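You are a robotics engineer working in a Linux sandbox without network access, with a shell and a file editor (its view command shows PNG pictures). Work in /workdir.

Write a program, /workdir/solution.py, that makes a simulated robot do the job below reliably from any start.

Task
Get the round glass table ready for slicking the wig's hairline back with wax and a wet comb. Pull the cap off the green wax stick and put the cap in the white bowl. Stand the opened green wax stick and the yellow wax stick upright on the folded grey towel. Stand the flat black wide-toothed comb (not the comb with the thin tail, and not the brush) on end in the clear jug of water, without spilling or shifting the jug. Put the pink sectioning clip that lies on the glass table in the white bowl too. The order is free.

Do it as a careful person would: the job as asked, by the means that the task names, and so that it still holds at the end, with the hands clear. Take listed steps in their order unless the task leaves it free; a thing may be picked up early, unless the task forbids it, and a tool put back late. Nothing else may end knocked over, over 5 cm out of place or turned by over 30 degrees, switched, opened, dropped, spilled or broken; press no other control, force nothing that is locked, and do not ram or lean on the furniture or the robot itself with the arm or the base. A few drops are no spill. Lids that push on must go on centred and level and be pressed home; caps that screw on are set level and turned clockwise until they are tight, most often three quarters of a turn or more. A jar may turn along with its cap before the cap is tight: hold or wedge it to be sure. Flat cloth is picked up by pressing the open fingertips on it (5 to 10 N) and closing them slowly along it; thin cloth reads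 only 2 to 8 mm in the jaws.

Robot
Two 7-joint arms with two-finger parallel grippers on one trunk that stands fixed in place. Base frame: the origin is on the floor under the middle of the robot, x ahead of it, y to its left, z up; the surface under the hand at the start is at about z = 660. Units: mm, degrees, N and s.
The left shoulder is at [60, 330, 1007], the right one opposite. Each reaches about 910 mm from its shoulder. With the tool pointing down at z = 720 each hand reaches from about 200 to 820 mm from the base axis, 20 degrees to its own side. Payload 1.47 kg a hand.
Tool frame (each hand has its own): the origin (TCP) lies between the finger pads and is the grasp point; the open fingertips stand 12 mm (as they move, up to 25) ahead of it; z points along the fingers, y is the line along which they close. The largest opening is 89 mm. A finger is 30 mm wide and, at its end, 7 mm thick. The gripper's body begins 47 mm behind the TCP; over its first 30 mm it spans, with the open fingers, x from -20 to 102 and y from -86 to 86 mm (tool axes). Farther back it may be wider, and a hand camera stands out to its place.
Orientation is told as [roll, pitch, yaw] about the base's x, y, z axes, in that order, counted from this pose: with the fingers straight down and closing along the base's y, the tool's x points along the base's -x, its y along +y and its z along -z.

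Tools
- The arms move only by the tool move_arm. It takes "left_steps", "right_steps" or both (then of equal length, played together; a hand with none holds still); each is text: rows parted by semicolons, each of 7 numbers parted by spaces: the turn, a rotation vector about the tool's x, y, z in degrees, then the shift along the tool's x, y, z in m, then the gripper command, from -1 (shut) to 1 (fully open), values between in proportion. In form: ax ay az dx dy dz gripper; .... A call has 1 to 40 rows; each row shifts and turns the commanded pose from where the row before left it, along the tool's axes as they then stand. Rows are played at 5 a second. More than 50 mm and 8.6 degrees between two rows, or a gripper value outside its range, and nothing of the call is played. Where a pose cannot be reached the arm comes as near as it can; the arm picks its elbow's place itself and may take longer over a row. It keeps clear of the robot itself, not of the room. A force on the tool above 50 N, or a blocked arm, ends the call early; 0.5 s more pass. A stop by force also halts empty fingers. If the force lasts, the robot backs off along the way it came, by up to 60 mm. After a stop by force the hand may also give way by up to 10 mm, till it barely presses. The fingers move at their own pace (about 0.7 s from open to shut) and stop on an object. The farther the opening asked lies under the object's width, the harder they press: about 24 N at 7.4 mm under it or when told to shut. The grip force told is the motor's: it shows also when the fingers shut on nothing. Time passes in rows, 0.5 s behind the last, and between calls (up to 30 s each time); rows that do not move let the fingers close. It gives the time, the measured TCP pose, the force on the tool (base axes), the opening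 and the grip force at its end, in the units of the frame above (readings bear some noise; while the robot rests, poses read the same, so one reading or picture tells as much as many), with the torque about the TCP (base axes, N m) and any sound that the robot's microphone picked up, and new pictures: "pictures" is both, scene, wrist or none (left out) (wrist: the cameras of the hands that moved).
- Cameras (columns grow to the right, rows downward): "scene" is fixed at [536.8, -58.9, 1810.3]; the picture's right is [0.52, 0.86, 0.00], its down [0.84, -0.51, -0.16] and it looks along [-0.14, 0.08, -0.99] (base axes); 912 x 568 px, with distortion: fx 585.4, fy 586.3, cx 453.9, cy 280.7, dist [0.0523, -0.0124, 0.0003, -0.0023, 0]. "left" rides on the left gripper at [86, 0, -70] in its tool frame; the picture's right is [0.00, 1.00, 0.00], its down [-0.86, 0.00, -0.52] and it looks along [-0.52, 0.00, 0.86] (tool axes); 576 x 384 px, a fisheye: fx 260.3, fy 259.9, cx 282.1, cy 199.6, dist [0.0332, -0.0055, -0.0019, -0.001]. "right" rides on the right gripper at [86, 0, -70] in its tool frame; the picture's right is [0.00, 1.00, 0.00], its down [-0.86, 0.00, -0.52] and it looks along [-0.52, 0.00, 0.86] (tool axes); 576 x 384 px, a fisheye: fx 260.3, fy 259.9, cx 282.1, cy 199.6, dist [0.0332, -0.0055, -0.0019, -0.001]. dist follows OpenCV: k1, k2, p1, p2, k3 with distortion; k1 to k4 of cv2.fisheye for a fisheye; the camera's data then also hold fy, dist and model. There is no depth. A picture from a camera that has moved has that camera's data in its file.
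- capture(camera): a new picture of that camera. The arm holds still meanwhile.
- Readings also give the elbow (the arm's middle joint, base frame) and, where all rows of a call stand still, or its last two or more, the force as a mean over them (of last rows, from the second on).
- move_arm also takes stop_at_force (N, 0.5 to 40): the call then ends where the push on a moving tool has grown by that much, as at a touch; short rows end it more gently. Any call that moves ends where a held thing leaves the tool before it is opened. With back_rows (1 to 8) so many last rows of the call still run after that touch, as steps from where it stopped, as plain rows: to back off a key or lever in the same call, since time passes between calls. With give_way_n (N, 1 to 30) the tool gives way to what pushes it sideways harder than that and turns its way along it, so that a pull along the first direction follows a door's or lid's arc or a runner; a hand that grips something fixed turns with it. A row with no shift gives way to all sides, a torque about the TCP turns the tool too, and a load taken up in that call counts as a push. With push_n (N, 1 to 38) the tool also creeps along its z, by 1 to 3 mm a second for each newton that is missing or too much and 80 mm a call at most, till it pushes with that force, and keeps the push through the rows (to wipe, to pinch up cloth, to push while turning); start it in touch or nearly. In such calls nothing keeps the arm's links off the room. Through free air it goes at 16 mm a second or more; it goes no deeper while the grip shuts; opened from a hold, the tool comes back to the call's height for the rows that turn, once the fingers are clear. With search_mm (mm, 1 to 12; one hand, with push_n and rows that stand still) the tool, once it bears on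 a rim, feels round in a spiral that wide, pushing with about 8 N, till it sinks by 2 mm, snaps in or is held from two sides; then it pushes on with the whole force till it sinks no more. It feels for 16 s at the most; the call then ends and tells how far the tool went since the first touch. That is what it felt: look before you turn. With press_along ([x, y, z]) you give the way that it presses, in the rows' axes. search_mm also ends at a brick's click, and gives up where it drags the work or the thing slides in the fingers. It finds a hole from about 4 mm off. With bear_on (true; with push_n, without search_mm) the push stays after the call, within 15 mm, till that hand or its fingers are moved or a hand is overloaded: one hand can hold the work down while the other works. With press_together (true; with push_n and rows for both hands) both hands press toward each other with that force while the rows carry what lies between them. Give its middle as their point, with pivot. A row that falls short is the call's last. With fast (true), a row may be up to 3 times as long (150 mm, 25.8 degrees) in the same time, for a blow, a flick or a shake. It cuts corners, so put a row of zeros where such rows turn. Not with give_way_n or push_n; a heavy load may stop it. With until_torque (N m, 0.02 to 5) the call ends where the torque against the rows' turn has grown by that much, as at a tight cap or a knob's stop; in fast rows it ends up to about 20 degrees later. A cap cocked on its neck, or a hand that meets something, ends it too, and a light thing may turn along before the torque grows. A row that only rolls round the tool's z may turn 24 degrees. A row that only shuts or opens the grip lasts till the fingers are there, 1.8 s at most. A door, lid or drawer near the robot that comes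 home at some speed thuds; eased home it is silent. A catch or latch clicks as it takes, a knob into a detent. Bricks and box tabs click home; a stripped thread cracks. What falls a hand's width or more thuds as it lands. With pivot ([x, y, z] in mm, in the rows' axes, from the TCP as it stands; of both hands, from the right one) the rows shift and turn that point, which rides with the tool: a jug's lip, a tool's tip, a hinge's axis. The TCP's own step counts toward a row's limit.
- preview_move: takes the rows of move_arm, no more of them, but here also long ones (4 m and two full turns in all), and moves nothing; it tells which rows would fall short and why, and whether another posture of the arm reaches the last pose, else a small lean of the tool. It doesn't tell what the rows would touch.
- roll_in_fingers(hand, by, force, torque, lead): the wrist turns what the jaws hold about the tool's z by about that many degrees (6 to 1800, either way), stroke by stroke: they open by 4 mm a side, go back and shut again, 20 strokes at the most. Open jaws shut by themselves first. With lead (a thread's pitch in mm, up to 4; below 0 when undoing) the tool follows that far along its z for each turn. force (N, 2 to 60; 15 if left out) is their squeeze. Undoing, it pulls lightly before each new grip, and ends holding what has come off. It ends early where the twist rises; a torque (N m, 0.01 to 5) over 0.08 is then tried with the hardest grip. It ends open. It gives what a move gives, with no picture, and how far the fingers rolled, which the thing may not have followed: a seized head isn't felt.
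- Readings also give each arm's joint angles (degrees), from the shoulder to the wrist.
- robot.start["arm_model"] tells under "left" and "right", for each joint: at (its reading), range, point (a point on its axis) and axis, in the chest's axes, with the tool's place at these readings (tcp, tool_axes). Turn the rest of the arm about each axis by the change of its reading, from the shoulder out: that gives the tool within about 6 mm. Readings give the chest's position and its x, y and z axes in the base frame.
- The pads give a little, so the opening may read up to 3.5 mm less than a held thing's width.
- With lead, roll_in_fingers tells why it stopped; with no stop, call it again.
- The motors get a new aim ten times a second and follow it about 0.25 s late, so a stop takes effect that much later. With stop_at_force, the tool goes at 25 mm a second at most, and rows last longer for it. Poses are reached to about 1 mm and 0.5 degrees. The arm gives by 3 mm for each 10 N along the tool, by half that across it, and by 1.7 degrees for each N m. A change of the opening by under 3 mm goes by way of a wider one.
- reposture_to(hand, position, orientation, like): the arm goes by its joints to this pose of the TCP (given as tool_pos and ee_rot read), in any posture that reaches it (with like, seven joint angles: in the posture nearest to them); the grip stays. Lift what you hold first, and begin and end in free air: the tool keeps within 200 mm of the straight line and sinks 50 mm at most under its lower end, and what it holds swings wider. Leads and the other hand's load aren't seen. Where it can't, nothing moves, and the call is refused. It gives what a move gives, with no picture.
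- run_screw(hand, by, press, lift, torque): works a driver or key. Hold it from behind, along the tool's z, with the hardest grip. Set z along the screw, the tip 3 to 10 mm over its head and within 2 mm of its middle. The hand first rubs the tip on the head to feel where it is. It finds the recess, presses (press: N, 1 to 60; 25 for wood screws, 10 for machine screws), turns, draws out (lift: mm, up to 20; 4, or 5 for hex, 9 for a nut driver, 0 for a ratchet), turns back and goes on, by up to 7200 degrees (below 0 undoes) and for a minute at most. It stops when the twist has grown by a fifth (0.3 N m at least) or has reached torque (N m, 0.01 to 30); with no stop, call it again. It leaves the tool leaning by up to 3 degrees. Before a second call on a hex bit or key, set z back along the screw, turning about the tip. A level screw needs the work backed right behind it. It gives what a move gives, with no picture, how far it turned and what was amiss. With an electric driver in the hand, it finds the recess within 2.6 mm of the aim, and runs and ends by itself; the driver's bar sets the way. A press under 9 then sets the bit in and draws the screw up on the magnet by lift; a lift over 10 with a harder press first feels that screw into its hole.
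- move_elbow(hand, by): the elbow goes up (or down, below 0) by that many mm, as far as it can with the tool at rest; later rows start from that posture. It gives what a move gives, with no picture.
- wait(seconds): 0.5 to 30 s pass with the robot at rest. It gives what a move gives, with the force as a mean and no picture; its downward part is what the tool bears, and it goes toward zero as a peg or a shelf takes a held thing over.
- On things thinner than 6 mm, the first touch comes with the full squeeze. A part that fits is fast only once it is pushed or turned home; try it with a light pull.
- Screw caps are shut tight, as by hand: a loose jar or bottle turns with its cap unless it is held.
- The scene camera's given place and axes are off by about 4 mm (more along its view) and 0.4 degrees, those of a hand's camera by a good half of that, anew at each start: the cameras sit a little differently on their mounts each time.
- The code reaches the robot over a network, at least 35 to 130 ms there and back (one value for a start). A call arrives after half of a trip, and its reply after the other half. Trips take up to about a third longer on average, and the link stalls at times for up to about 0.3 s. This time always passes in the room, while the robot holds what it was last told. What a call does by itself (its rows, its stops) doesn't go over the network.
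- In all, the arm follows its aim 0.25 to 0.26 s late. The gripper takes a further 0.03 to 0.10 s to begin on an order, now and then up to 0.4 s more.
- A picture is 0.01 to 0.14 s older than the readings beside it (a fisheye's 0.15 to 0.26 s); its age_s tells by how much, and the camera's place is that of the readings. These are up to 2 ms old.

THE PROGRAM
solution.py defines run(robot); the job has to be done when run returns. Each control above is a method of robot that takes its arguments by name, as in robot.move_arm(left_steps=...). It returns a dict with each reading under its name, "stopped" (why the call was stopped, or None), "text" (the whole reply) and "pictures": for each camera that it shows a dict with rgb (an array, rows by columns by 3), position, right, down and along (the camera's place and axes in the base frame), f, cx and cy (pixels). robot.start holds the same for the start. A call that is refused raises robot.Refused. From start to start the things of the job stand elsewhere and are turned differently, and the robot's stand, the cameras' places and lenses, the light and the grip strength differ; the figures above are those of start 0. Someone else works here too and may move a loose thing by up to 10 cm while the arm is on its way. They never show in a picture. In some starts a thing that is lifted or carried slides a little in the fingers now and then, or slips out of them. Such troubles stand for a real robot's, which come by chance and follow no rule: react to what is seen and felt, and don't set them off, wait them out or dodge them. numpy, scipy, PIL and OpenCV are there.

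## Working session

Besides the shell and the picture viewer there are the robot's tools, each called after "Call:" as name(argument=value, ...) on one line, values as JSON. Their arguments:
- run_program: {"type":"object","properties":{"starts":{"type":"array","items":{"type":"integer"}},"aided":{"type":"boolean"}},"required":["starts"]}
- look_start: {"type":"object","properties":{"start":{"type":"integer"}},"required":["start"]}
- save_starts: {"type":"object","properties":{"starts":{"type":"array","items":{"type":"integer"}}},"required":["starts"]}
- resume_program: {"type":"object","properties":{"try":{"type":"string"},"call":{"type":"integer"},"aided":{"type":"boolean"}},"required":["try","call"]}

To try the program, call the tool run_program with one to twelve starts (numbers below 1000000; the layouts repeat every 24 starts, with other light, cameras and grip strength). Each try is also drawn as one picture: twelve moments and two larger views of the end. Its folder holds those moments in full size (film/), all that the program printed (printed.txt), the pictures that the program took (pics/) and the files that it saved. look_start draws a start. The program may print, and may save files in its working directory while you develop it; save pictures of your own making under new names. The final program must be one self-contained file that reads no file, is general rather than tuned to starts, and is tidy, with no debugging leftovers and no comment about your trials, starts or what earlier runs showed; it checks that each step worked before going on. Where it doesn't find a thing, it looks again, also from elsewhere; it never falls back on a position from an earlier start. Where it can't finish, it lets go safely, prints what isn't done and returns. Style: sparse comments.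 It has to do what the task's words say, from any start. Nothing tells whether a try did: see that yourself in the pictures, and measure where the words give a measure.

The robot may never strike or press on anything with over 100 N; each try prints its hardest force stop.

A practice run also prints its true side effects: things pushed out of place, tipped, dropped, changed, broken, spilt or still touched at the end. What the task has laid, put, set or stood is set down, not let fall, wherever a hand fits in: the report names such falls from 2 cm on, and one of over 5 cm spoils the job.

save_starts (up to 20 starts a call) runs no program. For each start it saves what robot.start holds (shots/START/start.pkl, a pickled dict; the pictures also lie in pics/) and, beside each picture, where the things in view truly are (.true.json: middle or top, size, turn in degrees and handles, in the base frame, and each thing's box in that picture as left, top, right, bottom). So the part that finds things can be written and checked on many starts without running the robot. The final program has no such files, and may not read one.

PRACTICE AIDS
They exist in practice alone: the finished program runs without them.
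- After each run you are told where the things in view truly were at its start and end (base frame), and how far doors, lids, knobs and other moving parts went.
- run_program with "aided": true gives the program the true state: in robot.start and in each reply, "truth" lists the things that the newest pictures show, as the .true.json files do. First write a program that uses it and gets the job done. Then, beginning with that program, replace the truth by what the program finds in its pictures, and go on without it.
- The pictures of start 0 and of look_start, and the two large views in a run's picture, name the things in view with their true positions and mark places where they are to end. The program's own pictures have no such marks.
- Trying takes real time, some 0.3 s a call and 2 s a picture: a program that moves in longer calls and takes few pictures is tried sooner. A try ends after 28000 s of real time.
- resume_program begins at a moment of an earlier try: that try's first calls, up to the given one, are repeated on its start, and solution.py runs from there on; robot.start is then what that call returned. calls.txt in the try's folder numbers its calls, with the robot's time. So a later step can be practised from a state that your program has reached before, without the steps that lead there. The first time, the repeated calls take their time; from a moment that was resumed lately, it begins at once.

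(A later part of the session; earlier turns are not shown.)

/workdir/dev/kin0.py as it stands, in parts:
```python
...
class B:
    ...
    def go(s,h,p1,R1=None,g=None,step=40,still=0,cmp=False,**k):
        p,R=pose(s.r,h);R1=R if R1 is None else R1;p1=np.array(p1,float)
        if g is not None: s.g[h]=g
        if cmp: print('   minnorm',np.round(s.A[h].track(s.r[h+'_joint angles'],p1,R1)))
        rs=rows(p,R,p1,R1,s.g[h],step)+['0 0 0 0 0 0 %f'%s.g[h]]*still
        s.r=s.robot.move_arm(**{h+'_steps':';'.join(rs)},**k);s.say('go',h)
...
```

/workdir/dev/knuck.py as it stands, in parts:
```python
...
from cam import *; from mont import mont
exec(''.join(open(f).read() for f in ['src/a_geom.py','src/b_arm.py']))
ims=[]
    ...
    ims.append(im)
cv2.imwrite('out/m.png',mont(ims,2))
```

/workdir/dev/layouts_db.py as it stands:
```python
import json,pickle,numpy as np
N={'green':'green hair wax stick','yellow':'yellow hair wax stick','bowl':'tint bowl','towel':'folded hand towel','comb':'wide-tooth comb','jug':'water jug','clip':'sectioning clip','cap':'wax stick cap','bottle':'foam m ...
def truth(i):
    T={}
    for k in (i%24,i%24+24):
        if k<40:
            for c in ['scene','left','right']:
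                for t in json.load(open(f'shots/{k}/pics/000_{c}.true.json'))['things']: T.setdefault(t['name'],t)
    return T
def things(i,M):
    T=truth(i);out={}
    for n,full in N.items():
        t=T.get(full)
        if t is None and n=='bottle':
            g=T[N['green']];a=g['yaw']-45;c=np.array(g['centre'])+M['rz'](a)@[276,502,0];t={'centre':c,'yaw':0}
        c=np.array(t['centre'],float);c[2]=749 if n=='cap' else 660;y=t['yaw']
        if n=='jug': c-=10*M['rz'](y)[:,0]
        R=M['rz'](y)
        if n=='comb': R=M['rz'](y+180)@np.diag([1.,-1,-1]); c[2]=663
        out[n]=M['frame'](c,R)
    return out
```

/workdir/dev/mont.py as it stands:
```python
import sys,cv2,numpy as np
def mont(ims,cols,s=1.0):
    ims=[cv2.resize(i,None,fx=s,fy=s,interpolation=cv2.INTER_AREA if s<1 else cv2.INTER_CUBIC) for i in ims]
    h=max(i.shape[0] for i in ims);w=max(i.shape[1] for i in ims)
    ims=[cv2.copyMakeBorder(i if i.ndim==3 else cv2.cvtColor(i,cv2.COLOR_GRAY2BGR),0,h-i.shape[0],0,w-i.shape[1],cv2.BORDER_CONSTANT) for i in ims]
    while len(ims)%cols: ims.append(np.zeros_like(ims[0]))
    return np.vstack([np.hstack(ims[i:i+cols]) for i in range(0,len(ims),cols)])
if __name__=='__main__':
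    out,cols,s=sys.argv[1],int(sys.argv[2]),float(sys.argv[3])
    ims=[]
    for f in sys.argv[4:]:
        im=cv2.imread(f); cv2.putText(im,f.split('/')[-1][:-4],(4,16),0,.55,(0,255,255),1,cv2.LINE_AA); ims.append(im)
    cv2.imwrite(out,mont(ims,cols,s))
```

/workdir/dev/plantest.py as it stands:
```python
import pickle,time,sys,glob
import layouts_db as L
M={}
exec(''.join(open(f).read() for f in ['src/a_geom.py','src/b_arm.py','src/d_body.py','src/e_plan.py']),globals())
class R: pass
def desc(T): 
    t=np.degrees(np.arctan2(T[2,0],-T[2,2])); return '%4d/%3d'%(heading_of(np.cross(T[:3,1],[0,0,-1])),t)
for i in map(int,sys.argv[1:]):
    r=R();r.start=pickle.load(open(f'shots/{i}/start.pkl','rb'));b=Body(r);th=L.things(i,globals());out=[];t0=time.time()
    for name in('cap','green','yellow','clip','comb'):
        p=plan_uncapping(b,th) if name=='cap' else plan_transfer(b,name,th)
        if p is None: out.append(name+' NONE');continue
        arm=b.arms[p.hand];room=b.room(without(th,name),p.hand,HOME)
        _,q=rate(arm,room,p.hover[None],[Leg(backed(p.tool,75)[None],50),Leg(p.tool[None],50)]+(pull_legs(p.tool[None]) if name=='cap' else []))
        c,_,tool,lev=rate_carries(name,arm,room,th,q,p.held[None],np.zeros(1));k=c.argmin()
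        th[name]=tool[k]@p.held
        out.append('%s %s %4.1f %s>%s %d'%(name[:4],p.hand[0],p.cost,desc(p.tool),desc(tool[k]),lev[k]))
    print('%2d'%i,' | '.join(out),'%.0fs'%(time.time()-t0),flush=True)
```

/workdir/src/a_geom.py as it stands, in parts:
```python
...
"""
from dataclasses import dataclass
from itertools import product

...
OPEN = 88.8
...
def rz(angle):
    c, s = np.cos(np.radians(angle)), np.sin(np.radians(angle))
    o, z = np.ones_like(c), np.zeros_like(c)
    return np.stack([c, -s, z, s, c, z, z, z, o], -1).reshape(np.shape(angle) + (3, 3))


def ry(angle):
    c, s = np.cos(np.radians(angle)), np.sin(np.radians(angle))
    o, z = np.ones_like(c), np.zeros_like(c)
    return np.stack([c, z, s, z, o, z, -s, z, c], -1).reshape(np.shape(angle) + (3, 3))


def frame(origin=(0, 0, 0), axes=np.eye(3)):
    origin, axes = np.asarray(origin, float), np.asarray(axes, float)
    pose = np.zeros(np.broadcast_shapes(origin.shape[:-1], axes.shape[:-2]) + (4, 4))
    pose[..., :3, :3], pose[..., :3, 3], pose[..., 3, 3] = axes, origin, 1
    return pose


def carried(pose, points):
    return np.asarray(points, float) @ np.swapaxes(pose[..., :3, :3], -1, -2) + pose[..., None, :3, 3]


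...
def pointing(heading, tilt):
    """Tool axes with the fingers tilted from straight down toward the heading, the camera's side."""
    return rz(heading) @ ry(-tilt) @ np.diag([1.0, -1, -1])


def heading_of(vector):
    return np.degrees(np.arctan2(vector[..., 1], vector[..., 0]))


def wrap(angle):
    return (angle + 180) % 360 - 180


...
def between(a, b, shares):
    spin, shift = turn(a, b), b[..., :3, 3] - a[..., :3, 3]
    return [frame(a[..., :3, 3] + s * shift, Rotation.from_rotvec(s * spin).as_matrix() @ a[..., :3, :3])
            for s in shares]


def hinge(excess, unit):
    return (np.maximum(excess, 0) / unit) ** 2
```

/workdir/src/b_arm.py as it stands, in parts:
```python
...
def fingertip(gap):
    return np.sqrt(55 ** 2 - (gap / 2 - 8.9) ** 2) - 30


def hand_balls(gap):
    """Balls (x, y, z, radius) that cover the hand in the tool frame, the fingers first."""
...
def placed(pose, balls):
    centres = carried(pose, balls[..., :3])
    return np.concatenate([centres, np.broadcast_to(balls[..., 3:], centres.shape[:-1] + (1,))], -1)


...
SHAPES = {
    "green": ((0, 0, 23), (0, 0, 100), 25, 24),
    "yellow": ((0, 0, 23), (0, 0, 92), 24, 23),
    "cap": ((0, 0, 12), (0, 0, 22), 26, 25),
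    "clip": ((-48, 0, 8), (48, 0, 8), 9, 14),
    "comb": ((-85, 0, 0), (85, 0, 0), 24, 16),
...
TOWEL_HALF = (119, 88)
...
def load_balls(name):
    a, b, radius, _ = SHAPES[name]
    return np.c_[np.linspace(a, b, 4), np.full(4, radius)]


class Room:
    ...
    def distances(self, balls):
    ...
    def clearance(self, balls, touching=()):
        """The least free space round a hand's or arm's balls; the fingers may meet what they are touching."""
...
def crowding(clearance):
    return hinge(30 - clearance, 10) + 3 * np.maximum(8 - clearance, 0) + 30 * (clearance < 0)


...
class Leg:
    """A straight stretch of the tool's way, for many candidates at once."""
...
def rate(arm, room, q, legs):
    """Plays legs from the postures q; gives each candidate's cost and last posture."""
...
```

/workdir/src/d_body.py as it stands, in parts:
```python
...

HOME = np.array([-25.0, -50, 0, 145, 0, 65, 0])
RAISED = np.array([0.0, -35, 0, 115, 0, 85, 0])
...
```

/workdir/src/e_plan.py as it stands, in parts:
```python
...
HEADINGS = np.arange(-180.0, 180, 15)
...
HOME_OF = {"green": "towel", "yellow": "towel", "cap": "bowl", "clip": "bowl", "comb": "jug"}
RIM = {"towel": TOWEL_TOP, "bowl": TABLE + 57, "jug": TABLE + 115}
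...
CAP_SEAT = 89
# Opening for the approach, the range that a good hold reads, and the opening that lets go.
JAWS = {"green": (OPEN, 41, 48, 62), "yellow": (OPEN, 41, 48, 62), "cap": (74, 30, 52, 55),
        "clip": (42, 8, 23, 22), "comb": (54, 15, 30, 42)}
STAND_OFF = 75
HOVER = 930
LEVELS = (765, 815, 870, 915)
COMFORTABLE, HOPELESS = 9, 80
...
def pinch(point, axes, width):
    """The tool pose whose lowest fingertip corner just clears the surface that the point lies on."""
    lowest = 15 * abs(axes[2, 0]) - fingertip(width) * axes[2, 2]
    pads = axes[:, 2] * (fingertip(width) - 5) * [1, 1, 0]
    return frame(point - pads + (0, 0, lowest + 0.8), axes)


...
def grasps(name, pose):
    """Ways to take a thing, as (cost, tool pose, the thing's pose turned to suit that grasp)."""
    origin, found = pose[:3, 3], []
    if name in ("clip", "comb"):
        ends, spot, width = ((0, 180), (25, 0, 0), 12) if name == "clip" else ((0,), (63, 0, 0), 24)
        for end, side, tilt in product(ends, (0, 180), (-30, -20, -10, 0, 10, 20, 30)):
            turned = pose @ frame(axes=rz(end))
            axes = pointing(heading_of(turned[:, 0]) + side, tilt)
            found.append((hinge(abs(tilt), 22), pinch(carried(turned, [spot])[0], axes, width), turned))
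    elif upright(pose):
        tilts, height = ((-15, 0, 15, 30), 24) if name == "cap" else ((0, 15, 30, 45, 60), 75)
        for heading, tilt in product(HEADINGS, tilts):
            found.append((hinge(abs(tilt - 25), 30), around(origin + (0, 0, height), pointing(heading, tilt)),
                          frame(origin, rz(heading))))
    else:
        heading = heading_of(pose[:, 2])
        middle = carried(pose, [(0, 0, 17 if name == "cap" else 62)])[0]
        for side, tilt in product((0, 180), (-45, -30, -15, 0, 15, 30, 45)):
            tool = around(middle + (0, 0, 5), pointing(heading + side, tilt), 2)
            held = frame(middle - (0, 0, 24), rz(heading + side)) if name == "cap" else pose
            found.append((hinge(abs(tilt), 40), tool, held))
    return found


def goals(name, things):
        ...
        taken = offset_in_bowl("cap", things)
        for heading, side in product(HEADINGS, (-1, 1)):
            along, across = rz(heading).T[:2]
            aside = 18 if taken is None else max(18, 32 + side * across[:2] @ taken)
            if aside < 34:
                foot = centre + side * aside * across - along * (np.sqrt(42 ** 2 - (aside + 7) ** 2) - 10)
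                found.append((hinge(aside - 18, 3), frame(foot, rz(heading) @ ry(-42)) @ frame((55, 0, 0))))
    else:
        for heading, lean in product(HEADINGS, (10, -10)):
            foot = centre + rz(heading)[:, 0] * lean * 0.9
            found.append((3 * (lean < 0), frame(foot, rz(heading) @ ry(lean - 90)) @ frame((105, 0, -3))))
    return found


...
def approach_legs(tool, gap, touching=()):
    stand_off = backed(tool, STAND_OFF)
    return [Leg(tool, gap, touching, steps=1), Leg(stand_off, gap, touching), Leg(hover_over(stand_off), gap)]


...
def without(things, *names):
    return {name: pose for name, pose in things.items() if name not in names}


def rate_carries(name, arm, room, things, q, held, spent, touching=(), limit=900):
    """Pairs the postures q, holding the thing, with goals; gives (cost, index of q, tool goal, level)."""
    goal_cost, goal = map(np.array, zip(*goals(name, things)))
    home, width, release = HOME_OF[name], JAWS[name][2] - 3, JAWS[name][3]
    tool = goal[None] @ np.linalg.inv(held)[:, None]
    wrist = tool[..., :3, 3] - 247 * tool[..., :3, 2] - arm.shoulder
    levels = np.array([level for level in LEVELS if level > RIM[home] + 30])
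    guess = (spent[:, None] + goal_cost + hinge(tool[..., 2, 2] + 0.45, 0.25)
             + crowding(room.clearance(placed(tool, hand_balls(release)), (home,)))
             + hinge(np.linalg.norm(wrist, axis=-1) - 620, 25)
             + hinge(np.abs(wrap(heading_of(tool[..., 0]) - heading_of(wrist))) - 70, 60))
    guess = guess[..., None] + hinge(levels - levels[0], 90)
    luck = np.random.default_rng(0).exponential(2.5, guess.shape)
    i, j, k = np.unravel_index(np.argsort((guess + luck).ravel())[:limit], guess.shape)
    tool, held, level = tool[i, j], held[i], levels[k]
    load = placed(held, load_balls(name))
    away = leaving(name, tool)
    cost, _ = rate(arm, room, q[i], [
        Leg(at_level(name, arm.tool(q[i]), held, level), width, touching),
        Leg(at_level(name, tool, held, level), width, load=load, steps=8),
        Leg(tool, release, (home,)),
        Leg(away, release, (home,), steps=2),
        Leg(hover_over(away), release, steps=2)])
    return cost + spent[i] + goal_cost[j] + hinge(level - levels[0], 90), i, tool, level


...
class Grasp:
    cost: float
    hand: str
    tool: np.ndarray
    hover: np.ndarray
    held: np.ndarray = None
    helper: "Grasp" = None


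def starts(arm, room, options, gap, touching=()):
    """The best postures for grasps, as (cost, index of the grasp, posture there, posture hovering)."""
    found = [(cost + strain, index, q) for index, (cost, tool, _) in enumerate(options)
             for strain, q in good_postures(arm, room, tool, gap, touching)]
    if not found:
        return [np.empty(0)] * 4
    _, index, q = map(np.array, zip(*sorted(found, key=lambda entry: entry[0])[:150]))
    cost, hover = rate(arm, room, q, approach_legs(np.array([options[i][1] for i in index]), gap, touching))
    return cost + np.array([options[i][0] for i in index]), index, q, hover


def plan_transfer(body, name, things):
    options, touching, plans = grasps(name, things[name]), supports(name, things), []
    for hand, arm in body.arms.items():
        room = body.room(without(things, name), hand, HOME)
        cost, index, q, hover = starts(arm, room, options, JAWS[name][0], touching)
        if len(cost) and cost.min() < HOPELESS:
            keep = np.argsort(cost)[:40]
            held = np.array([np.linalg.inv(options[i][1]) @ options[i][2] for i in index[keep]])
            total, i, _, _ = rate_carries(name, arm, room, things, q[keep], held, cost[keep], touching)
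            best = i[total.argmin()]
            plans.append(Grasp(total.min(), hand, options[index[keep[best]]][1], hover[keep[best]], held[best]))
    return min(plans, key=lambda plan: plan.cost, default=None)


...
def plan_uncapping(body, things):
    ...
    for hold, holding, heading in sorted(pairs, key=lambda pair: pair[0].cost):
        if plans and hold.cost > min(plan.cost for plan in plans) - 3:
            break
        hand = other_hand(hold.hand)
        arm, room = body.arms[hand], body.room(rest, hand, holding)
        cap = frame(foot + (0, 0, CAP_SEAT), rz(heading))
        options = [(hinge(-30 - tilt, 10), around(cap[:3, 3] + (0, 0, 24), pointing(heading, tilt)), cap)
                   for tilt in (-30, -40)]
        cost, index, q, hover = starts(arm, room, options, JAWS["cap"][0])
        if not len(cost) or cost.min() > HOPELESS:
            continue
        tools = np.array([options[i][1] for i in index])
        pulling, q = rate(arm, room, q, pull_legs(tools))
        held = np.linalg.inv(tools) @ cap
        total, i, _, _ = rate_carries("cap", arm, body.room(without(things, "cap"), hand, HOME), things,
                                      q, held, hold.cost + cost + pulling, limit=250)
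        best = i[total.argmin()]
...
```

```bash
cd /workdir; python - <<'E'
s=open('src/e_plan.py').read()
s=s.replace('''        ends, spot, width = ((0, 180), (25, 0, 0), 12) if name == "clip" else ((0,), (63, 0, 0), 24)
        for end, side, tilt in product(ends, (0, 180), (-30, -20, -10, 0, 10, 20, 30)):
            turned = pose @ frame(axes=rz(end))
            axes = pointing(heading_of(turned[:, 0]) + side, tilt)
            found.append((hinge(abs(tilt), 22), pinch(carried(turned, [spot])[0], axes, width), turned))
''','''        ends, spot, depth = ((0, 180), (25, 0, 0), 0) if name == "clip" else ((0,), (63, -SPINE, 0), 3)
        for end, side, tilt in product(ends, (0, 180), (-30, -20, -10, 0, 10, 20, 30)):
            turned = pose @ frame(axes=rz(end))
            axes = pointing(heading_of(turned[:, 0]) + side, tilt)
            tool = pinch(carried(turned, [spot])[0] - (0, 0, depth), axes, JAWS[name].width)
            found.append((hinge(abs(tilt), 22), tool, turned))
''')
s=s.replace('''# Opening for the approach, the range that a good hold reads, and the opening that lets go.
JAWS = {"green": (OPEN, 41, 48, 62), "yellow": (OPEN, 41, 48, 62), "cap": (74, 30, 52, 55),
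        "clip": (42, 8, 23, 22), "comb": (54, 15, 30, 42)}
''','''SPINE = 10
Jaws = namedtuple("Jaws", "approach width least most release")
JAWS = {"green": Jaws(OPEN, 45, 40, 49, 62), "yellow": Jaws(OPEN, 45, 40, 49, 62), "cap": Jaws(74, 48, 30, 52, 55),
        "clip": Jaws(42, 12, 7, 23, 22), "comb": Jaws(50, 24, 15, 30, 42)}
SPREAD = 66
''')
s=s.replace("home, width, release = HOME_OF[name], JAWS[name][2] - 3, JAWS[name][3]","home, width, release = HOME_OF[name], JAWS[name].width, JAWS[name].release")
s=s.replace('JAWS[name][0]','JAWS[name].approach').replace('JAWS["cap"][0]','JAWS["cap"].approach')
s=s.replace('''        for heading, lean in product(HEADINGS, (10, -10)):
            foot = centre + rz(heading)[:, 0] * lean * 0.9
            found.append((3 * (lean < 0), frame(foot, rz(heading) @ ry(lean - 90)) @ frame((105, 0, -3))))
''','''        for heading, lean in product(HEADINGS, (10, -10)):
            foot = centre + rz(heading)[:, 0] * lean * 0.9
            found.append((0, frame(foot, rz(heading) @ ry(lean - 90)) @ frame((105, 0, 0))))
''')
s=s.replace('''    _, index, q = map(np.array, zip(*sorted(found, key=lambda entry: entry[0])[:150]))''','''    _, index, q = map(np.array, zip(*sorted(found, key=lambda entry: entry[0])[:300]))''')
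s=s.replace('''            keep = np.argsort(cost)[:40]
''','''            keep = np.flatnonzero(cost < HOPELESS)
''')
s=s.replace('''    tool = goal[None] @ np.linalg.inv(held)[:, None]
    wrist = tool[..., :3, 3] - 247 * tool[..., :3, 2] - arm.shoulder
    levels = np.array([level for level in LEVELS if level > RIM[home] + 30])
    guess = (spent[:, None] + goal_cost + hinge(tool[..., 2, 2] + 0.45, 0.25)
             + crowding(room.clearance(placed(tool, hand_balls(release)), (home,)))
             + hinge(np.linalg.norm(wrist, axis=-1) - 620, 25)
             + hinge(np.abs(wrap(heading_of(tool[..., 0]) - heading_of(wrist))) - 70, 60))
    guess = guess[..., None] + hinge(levels - levels[0], 90)
    luck = np.random.default_rng(0).exponential(2.5, guess.shape)
    i, j, k = np.unravel_index(np.argsort((guess + luck).ravel())[:limit], guess.shape)
    tool, held, level = tool[i, j], held[i], levels[k]
''','''    _, first, kind = np.unique(held.round(2) + 0, axis=0, return_index=True, return_inverse=True)
    tool = goal[None] @ np.linalg.inv(held[first])[:, None]
    wrist = tool[..., :3, 3] - 247 * tool[..., :3, 2] - arm.shoulder
    levels = np.array([level for level in LEVELS if level > RIM[home] + 30])
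    guess = (goal_cost + hinge(tool[..., 2, 2] + 0.45, 0.25)
             + [crowding(room.clearance(placed(tools, hand_balls(release)), (home,))) for tools in tool]
             + hinge(np.linalg.norm(wrist, axis=-1) - 620, 25)
             + hinge(np.abs(wrap(heading_of(tool[..., 0]) - heading_of(wrist))) - 70, 60))
    guess = (spent[:, None] + guess[kind])[..., None] + hinge(levels - levels[0], 90)
    luck = np.random.default_rng(0).exponential(2.5, guess.shape)
    i, j, k = np.unravel_index(np.argsort((guess + luck).ravel())[:limit], guess.shape)
    tool, held, level = tool[kind[i], j], held[i], levels[k]
''')
s=s.replace('''    held: np.ndarray = None
    helper: "Grasp" = None
''','''    held: np.ndarray = None
    helper: "Grasp" = None
    slide: np.ndarray = None
''')
s+='''

def plan_sliding(body, things):
    """Presses the comb with both fingertips and slides it to where a hand has room to take it."""
    comb, rest, plans = things["comb"], without(things, "comb"), []
    marks = [carried(pose, SHAPES[name][:2]) for name, pose in things.items() if name != "towel"]
    marks.append(carried(things["towel"], np.array(list(product((-1, 1), (-1, 1), [0]))) * (*TOWEL_HALF, 0)))
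    on_table = cv2.convexHull(np.concatenate(marks)[:, :2].astype(np.float32))
    moves = np.array(list(product(range(-150, 151, 25), range(-150, 151, 25), range(-75, 76, 15))), float)
    ends = frame(comb[:3, 3] + moves * (1, 1, 0), rz(moves[:, 2]) @ comb[:3, :3])
    room = body.room(rest, "left", HOME)
    lying = placed(np.array(between(comb, ends, np.linspace(0, 1, 6))), load_balls("comb"))
    free = room.distances(lying)[..., ~np.isin(room.names, ("table", "plate"))].min((-1, -2))
    inside = [min(cv2.pointPolygonTest(on_table, tuple(tip), True) for tip in tips) for tips in lying[-1, :, ::3, :2]]
    keep = (free.min(0) > min(12, free[0, 0] - 1)) & (np.array(inside) > -25)
    ends, moves = ends[keep], moves[keep]
    takes = [np.linalg.inv(comb) @ tool for cost, tool, _ in grasps("comb", comb) if cost < 1]
    space = np.max([room.clearance(placed(ends @ take, hand_balls(JAWS["comb"].approach))) for take in takes], 0)
    later = crowding(space - 8) + hinge(np.hypot(*moves.T[:2]), 90) + hinge(np.abs(moves[:, 2]), 50)
    best = np.argsort(later)[:60]
    presses = []
    for along, side, tilt in product((-55, -25, 0, 25), (-90, 90), (-35, -22, -10, 10, 22, 35)):
        axes = pointing(heading_of(comb[:, 0]) + side, tilt)
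        corner = axes @ (-14 * np.sign(tilt), 0, fingertip(SPREAD))
        spot = carried(comb, [(along, -SPINE, 0)])[0] + (0, 0, 3)
        presses.append((hinge(abs(tilt), 30), frame(spot - corner, axes), None))
    for hand, arm in body.arms.items():
        room = body.room(rest, hand, HOME)
        cost, index, q, hover = starts(arm, room, presses, SPREAD)
        if len(cost) and len(best):
            i, j = (grid.ravel() for grid in np.meshgrid(np.argsort(cost)[:8], best))
            tools = np.array([presses[k][1] for k in index[i]])
            slid = ends[j] @ np.linalg.inv(comb) @ tools
            total, _ = rate(arm, room, q[i], [Leg(slid, SPREAD, steps=5)] + approach_legs(slid, SPREAD)[1:])
            total += cost[i] + later[j]
            k = total.argmin()
            plans.append(Grasp(total[k], hand, tools[k], hover[i[k]], slide=slid[k]))
    return min(plans, key=lambda plan: plan.cost, default=None)
'''
open('src/e_plan.py','w').write(s)
s=open('src/a_geom.py').read()
s=s.replace("from dataclasses import dataclass\n","from collections import namedtuple\nfrom dataclasses import dataclass\n")
open('src/a_geom.py','w').write(s)
s=open('src/d_body.py').read()
s=s.replace("HOME = np.array([-25.0, -50, 0, 145, 0, 65, 0])","HOME = np.array([-25.0, -50, 0, 145, 25, 68, 0])")
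open('src/d_body.py','w').write(s)
s=open('dev/plantest.py').read()
s=s.replace("""        if p is None: out.append(name+' NONE');continue
""","""        if name=='comb' and (p is None or p.cost>COMFORTABLE):
            d=plan_sliding(b,th)
            if d is not None:
                new=d.slide@np.linalg.inv(d.tool)@th['comb']
                out.append('(%s) slide %s %.1f %s by %s %d'%(p and round(p.cost),d.hand[0],d.cost,desc(d.tool),(new-th['comb'])[:2,3].round(),wrap(heading_of(new[:,0])-heading_of(th['comb'][:,0]))))
                th['comb']=new;p=plan_transfer(b,name,th)
        if p is None: out.append(name+' NONE');continue
""")
open('dev/plantest.py','w').write(s)
E
export OMP_NUM_THREADS=1 OPENBLAS_NUM_THREADS=1; (python dev/plantest.py 0 1 2 3 4 5 6 7 8 9 10 11 > out/p1.txt 2>&1 & python dev/plantest.py 12 13 14 15 16 17 18 19 20 21 22 23 > out/p2.txt 2>&1; wait); cat out/p1.txt out/p2.txt
```

```text
 0 cap r  2.2 -105/-29>-105/-15 815 | gree l  0.0 -150/ 29> -75/ 29 765 | yell r  1.4  105/ 45>  59/ 45 815 | clip l 15.9  -46/ 10> -74/-32 765 | comb l  0.2   68/-10> -45/ 70 815 18s
 1 cap l  1.9   59/-29>  45/-14 765 | gree l  0.0 -105/ 29> -75/ 29 765 | yell r  0.0   59/ 29> 135/ 29 765 | clip r 16.0 -142/ 10>  15/-32 765 | comb r  0.2   35/-10> -90/ 70 815 18s
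 2 cap l  1.6   90/-29>  75/-14 765 | gree l  0.0   45/ 29>  59/ 29 765 | yell r  0.5   29/ 14>  45/ 15 765 | clip r 15.9  154/ 10> 105/-32 765 | (None) slide l 0.4   18/-10 by [50. -0.] 0 | comb r  0.3  108/-10>  29/ 70 815 18s
 3 cap l  5.3  135/-29> -14/-14 765 | gree l  0.0   45/ 29>  75/ 29 765 | yell r  0.3  -14/ 29>  75/ 29 815 | clip r 21.8  163/ 10>  15/-32 765 | comb l  7.6   88/-10> -90/ 90 870 17s
 4 cap l  1.5   90/-29>  90/-14 765 | gree l  0.0  -90/ 29> -75/ 29 765 | yell r  0.0  105/ 29>  59/ 29 765 | clip r 15.9   45/ 10>  60/-32 765 | comb l  0.7 -149/-10> -60/ 70 870 14s
 5 cap l  1.4  105/-29> -59/-15 765 | gree l  0.0 -150/ 29> -75/ 29 765 | yell r  0.0   14/ 29>  59/ 29 765 | clip r 16.0   41/ 10> -29/-32 765 | comb l  2.2  -68/-20>  15/ 60 915 20s
 6 cap l  1.4   90/-29>  29/-14 765 | gree l  0.0 -135/ 29> -75/ 29 765 | yell r  0.0   14/ 29>  75/ 29 765 | clip l 14.6   18/ 29>  90/-12 870 | (22) slide l 0.1  109/ 10 by [-0. -0.] 0 | comb r 21.6   19/  0>-119/-100 870 20s
 7 cap l  2.3  119/-29> -45/-14 765 | gree l  0.0   59/ 29>  75/ 29 765 | yell r  0.3   75/ 29>  59/ 29 815 | clip r 15.8   -8/ 20> -75/-22 815 | (295) slide r 0.9  -19/ 10 by [ 50. -25.] 15 | comb r  0.7   86/ 10> -90/-90 870 22s
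 8 cap l  1.8   90/-29>  29/-14 765 | gree l  0.0  -90/ 29> -90/ 29 765 | yell r  0.3    0/ 14>   0/ 15 765 | clip r 16.1   23/ 10>   0/-32 765 | (275) slide r 0.4  140/ 10 by [50.  0.] 0 | comb r  2.8   50/  0>-119/-100 870 21s
 9 cap l  2.9  105/-29>  75/-15 765 | gree l  0.0  -90/ 29> -90/ 29 765 | yell r  0.8   14/ 29>  45/ 29 765 | clip r 15.9   14/ 10>  44/-32 765 | comb l  1.9  -48/-10>  74/ 70 870 16s
10 cap l  1.7   59/-29>  75/-14 765 | gree l  0.0 -105/ 29> -75/ 29 765 | yell r  0.0  119/ 29>  59/ 29 765 | clip r 15.9  130/ 10> 105/-32 765 | comb l  0.9  118/-10>  15/ 70 870 20s
11 cap l  6.4  135/-29> 135/-14 765 | gree r  0.0  165/ 29> 135/ 29 765 | yell r  0.0   14/ 29> 135/ 29 765 | clip r 16.0   25/-10> -75/ 32 765 | (44) slide r 0.6  142/ 10 by [25.  0.] -15 | comb r  5.9   37/  0> -90/-100 870 23s
12 cap l  4.0   90/-29>  90/-14 765 | gree l  0.0  -59/ 29> -15/ 29 765 | yell l  0.5  -59/ 45>   0/ 45 765 | clip r 15.9   43/ 10>  60/-32 765 | comb l  1.1   74/-10>  15/ 90 870 17s
13 cap l  1.4  119/-29> -45/-14 765 | gree l  0.0   59/ 29>  75/ 29 765 | yell r  0.0   14/ 29>  75/ 29 765 | clip l 15.9  -10/ 10> -75/-32 765 | comb l  3.7  -82/  0>  45/100 915 20s
14 cap l  1.4  105/-29>  90/-15 765 | gree l  0.0  -75/ 29>-119/ 29 765 | yell r  1.1   14/ 14>  29/ 14 815 | clip l 16.0 -155/-10>-119/ 32 765 | comb r  7.7   67/  0>-105/-100 870 20s
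15 cap l  1.6  150/-29>-180/-14 765 | gree l  0.0  -59/ 29> -90/ 29 765 | yell l  0.0  -75/ 29> -90/ 29 765 | clip r 16.0  -52/-10> -29/ 32 765 | comb r  5.7   76/ 10> -90/-90 870 20s
16 cap r  3.6   29/-29>  59/-14 765 | gree l  0.0  -75/ 29> -59/ 29 765 | yell r  0.0  119/ 29>  59/ 29 765 | clip l 16.0   29/ 10>  29/-32 765 | comb l  2.5  -49/-20>  15/ 80 915 20s
17 cap l  4.2   90/-29>  90/-14 765 | gree l  0.0  -45/ 29> -14/ 29 765 | yell r 203.9   90/ 45>  14/ 45 870 | clip l 15.0  -48/-10> -59/ 32 765 | comb l  6.5  -44/  0>  15/ 80 915 15s
18 cap l  3.5  119/-29> -45/-14 765 | gree l  0.0    0/ 29>  90/ 29 765 | yell r  0.3   59/ 29>  75/ 29 815 | clip r 16.0  -15/ 10> -15/-32 765 | comb r  0.4  -69/-10>  45/ 70 815 18s
19 cap l  1.4  105/-29>  90/-15 765 | gree l  0.0  -45/ 29> -14/ 29 765 | yell r  0.2   45/ 29>  45/ 29 765 | clip r 15.9   68/ 10>  60/-32 765 | (None) slide r 0.4  -30/ 10 by [50. -0.] 0 | comb l  5.6   59/ 10>-150/-70 870 19s
20 cap l  1.4  105/-29>  29/-15 765 | gree l  0.0  -75/ 29>-119/ 29 765 | yell r  0.1  -29/ 14>  90/ 15 765 | clip l 16.0  107/ 10>   0/-32 765 | (None) slide r 0.7   -4/-10 by [25. 50.] -15 | comb l  2.8   71/-29> -45/ 50 870 19s
21 cap l  2.6  119/-29> -45/-14 765 | gree l  0.0   29/ 29>  75/ 29 765 | yell r  0.8   45/ 29>  75/ 29 765 | clip l 15.9  -64/ 10> -74/-32 765 | (14) slide l 0.2  -23/-10 by [25. -0.] 0 | comb r  1.6   67/ 10>-105/-90 870 23s
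22 cap l  3.4   45/-29>  90/-14 765 | gree l  0.0  -90/ 29> -75/ 29 765 | yell r  0.0  105/ 29>  59/ 29 765 | clip r 15.9  -19/ 10>  60/-32 765 | comb r  2.8  102/ 10>-150/-90 915 19s
23 cap l  1.4   90/-29>  90/-14 765 | gree l  0.0 -105/ 29> -90/ 29 765 | yell r  1.2   45/ 14>  44/ 15 765 | clip r 15.9  -69/ 10>  60/-32 765 | (None) slide r 11.0 -171/ 22 by [ 50. 125.] -59 | comb r 21.5   39/  0> -90/-100 870 21s
```

```bash
cd /workdir; cat > dev/layplot.py <<'E'
import sys,pickle; sys.path.insert(0,'dev')
import layouts_db as L
from mont import mont
exec(''.join(open(f).read() for f in ['src/a_geom.py','src/b_arm.py','src/d_body.py','src/e_plan.py']))
ims=[]
for i in map(int,sys.argv[1:]):
    th=L.things(i,globals()); im=np.full((330,400,3),255,np.uint8)
    P=lambda p:(int(200-p[1]/3),int(330-p[0]/3))
    cv2.rectangle(im,P((152,452)),P((0,-452)),(90,90,90),-1)
    cv2.fillPoly(im,[np.array([P(p) for p in carried(th['towel'],[(119,88,0),(119,-88,0),(-119,-88,0),(-119,88,0)])])],(170,170,170))
    col=dict(green=(0,180,0),yellow=(0,220,220),clip=(180,80,255),comb=(0,0,0),bowl=(220,220,220),jug=(255,200,150),bottle=(200,50,0))
    for n,c in col.items():
        a,b=carried(th[n],SHAPES[n][:2]); cv2.line(im,P(a),P(b),c,int(SHAPES[n][2]*2/3) if n!='jug' else 31)
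    cv2.circle(im,P(carried(th['comb'],[(85,0,0)])[0]),4,(0,0,255),-1)
    for s in(330,-330): cv2.circle(im,P((60,s)),300,(200,200,255),1)
    cv2.putText(im,str(i),(5,20),0,.7,(0,0,0),2); cv2.rectangle(im,(0,0),(399,329),(0,0,0),1); ims.append(im)
cv2.imwrite('out/m.png',mont(ims,4))
E
python dev/layplot.py 17 6 23 3 14 11 19 20 1 8 15 16
```

```text
(no output)
```

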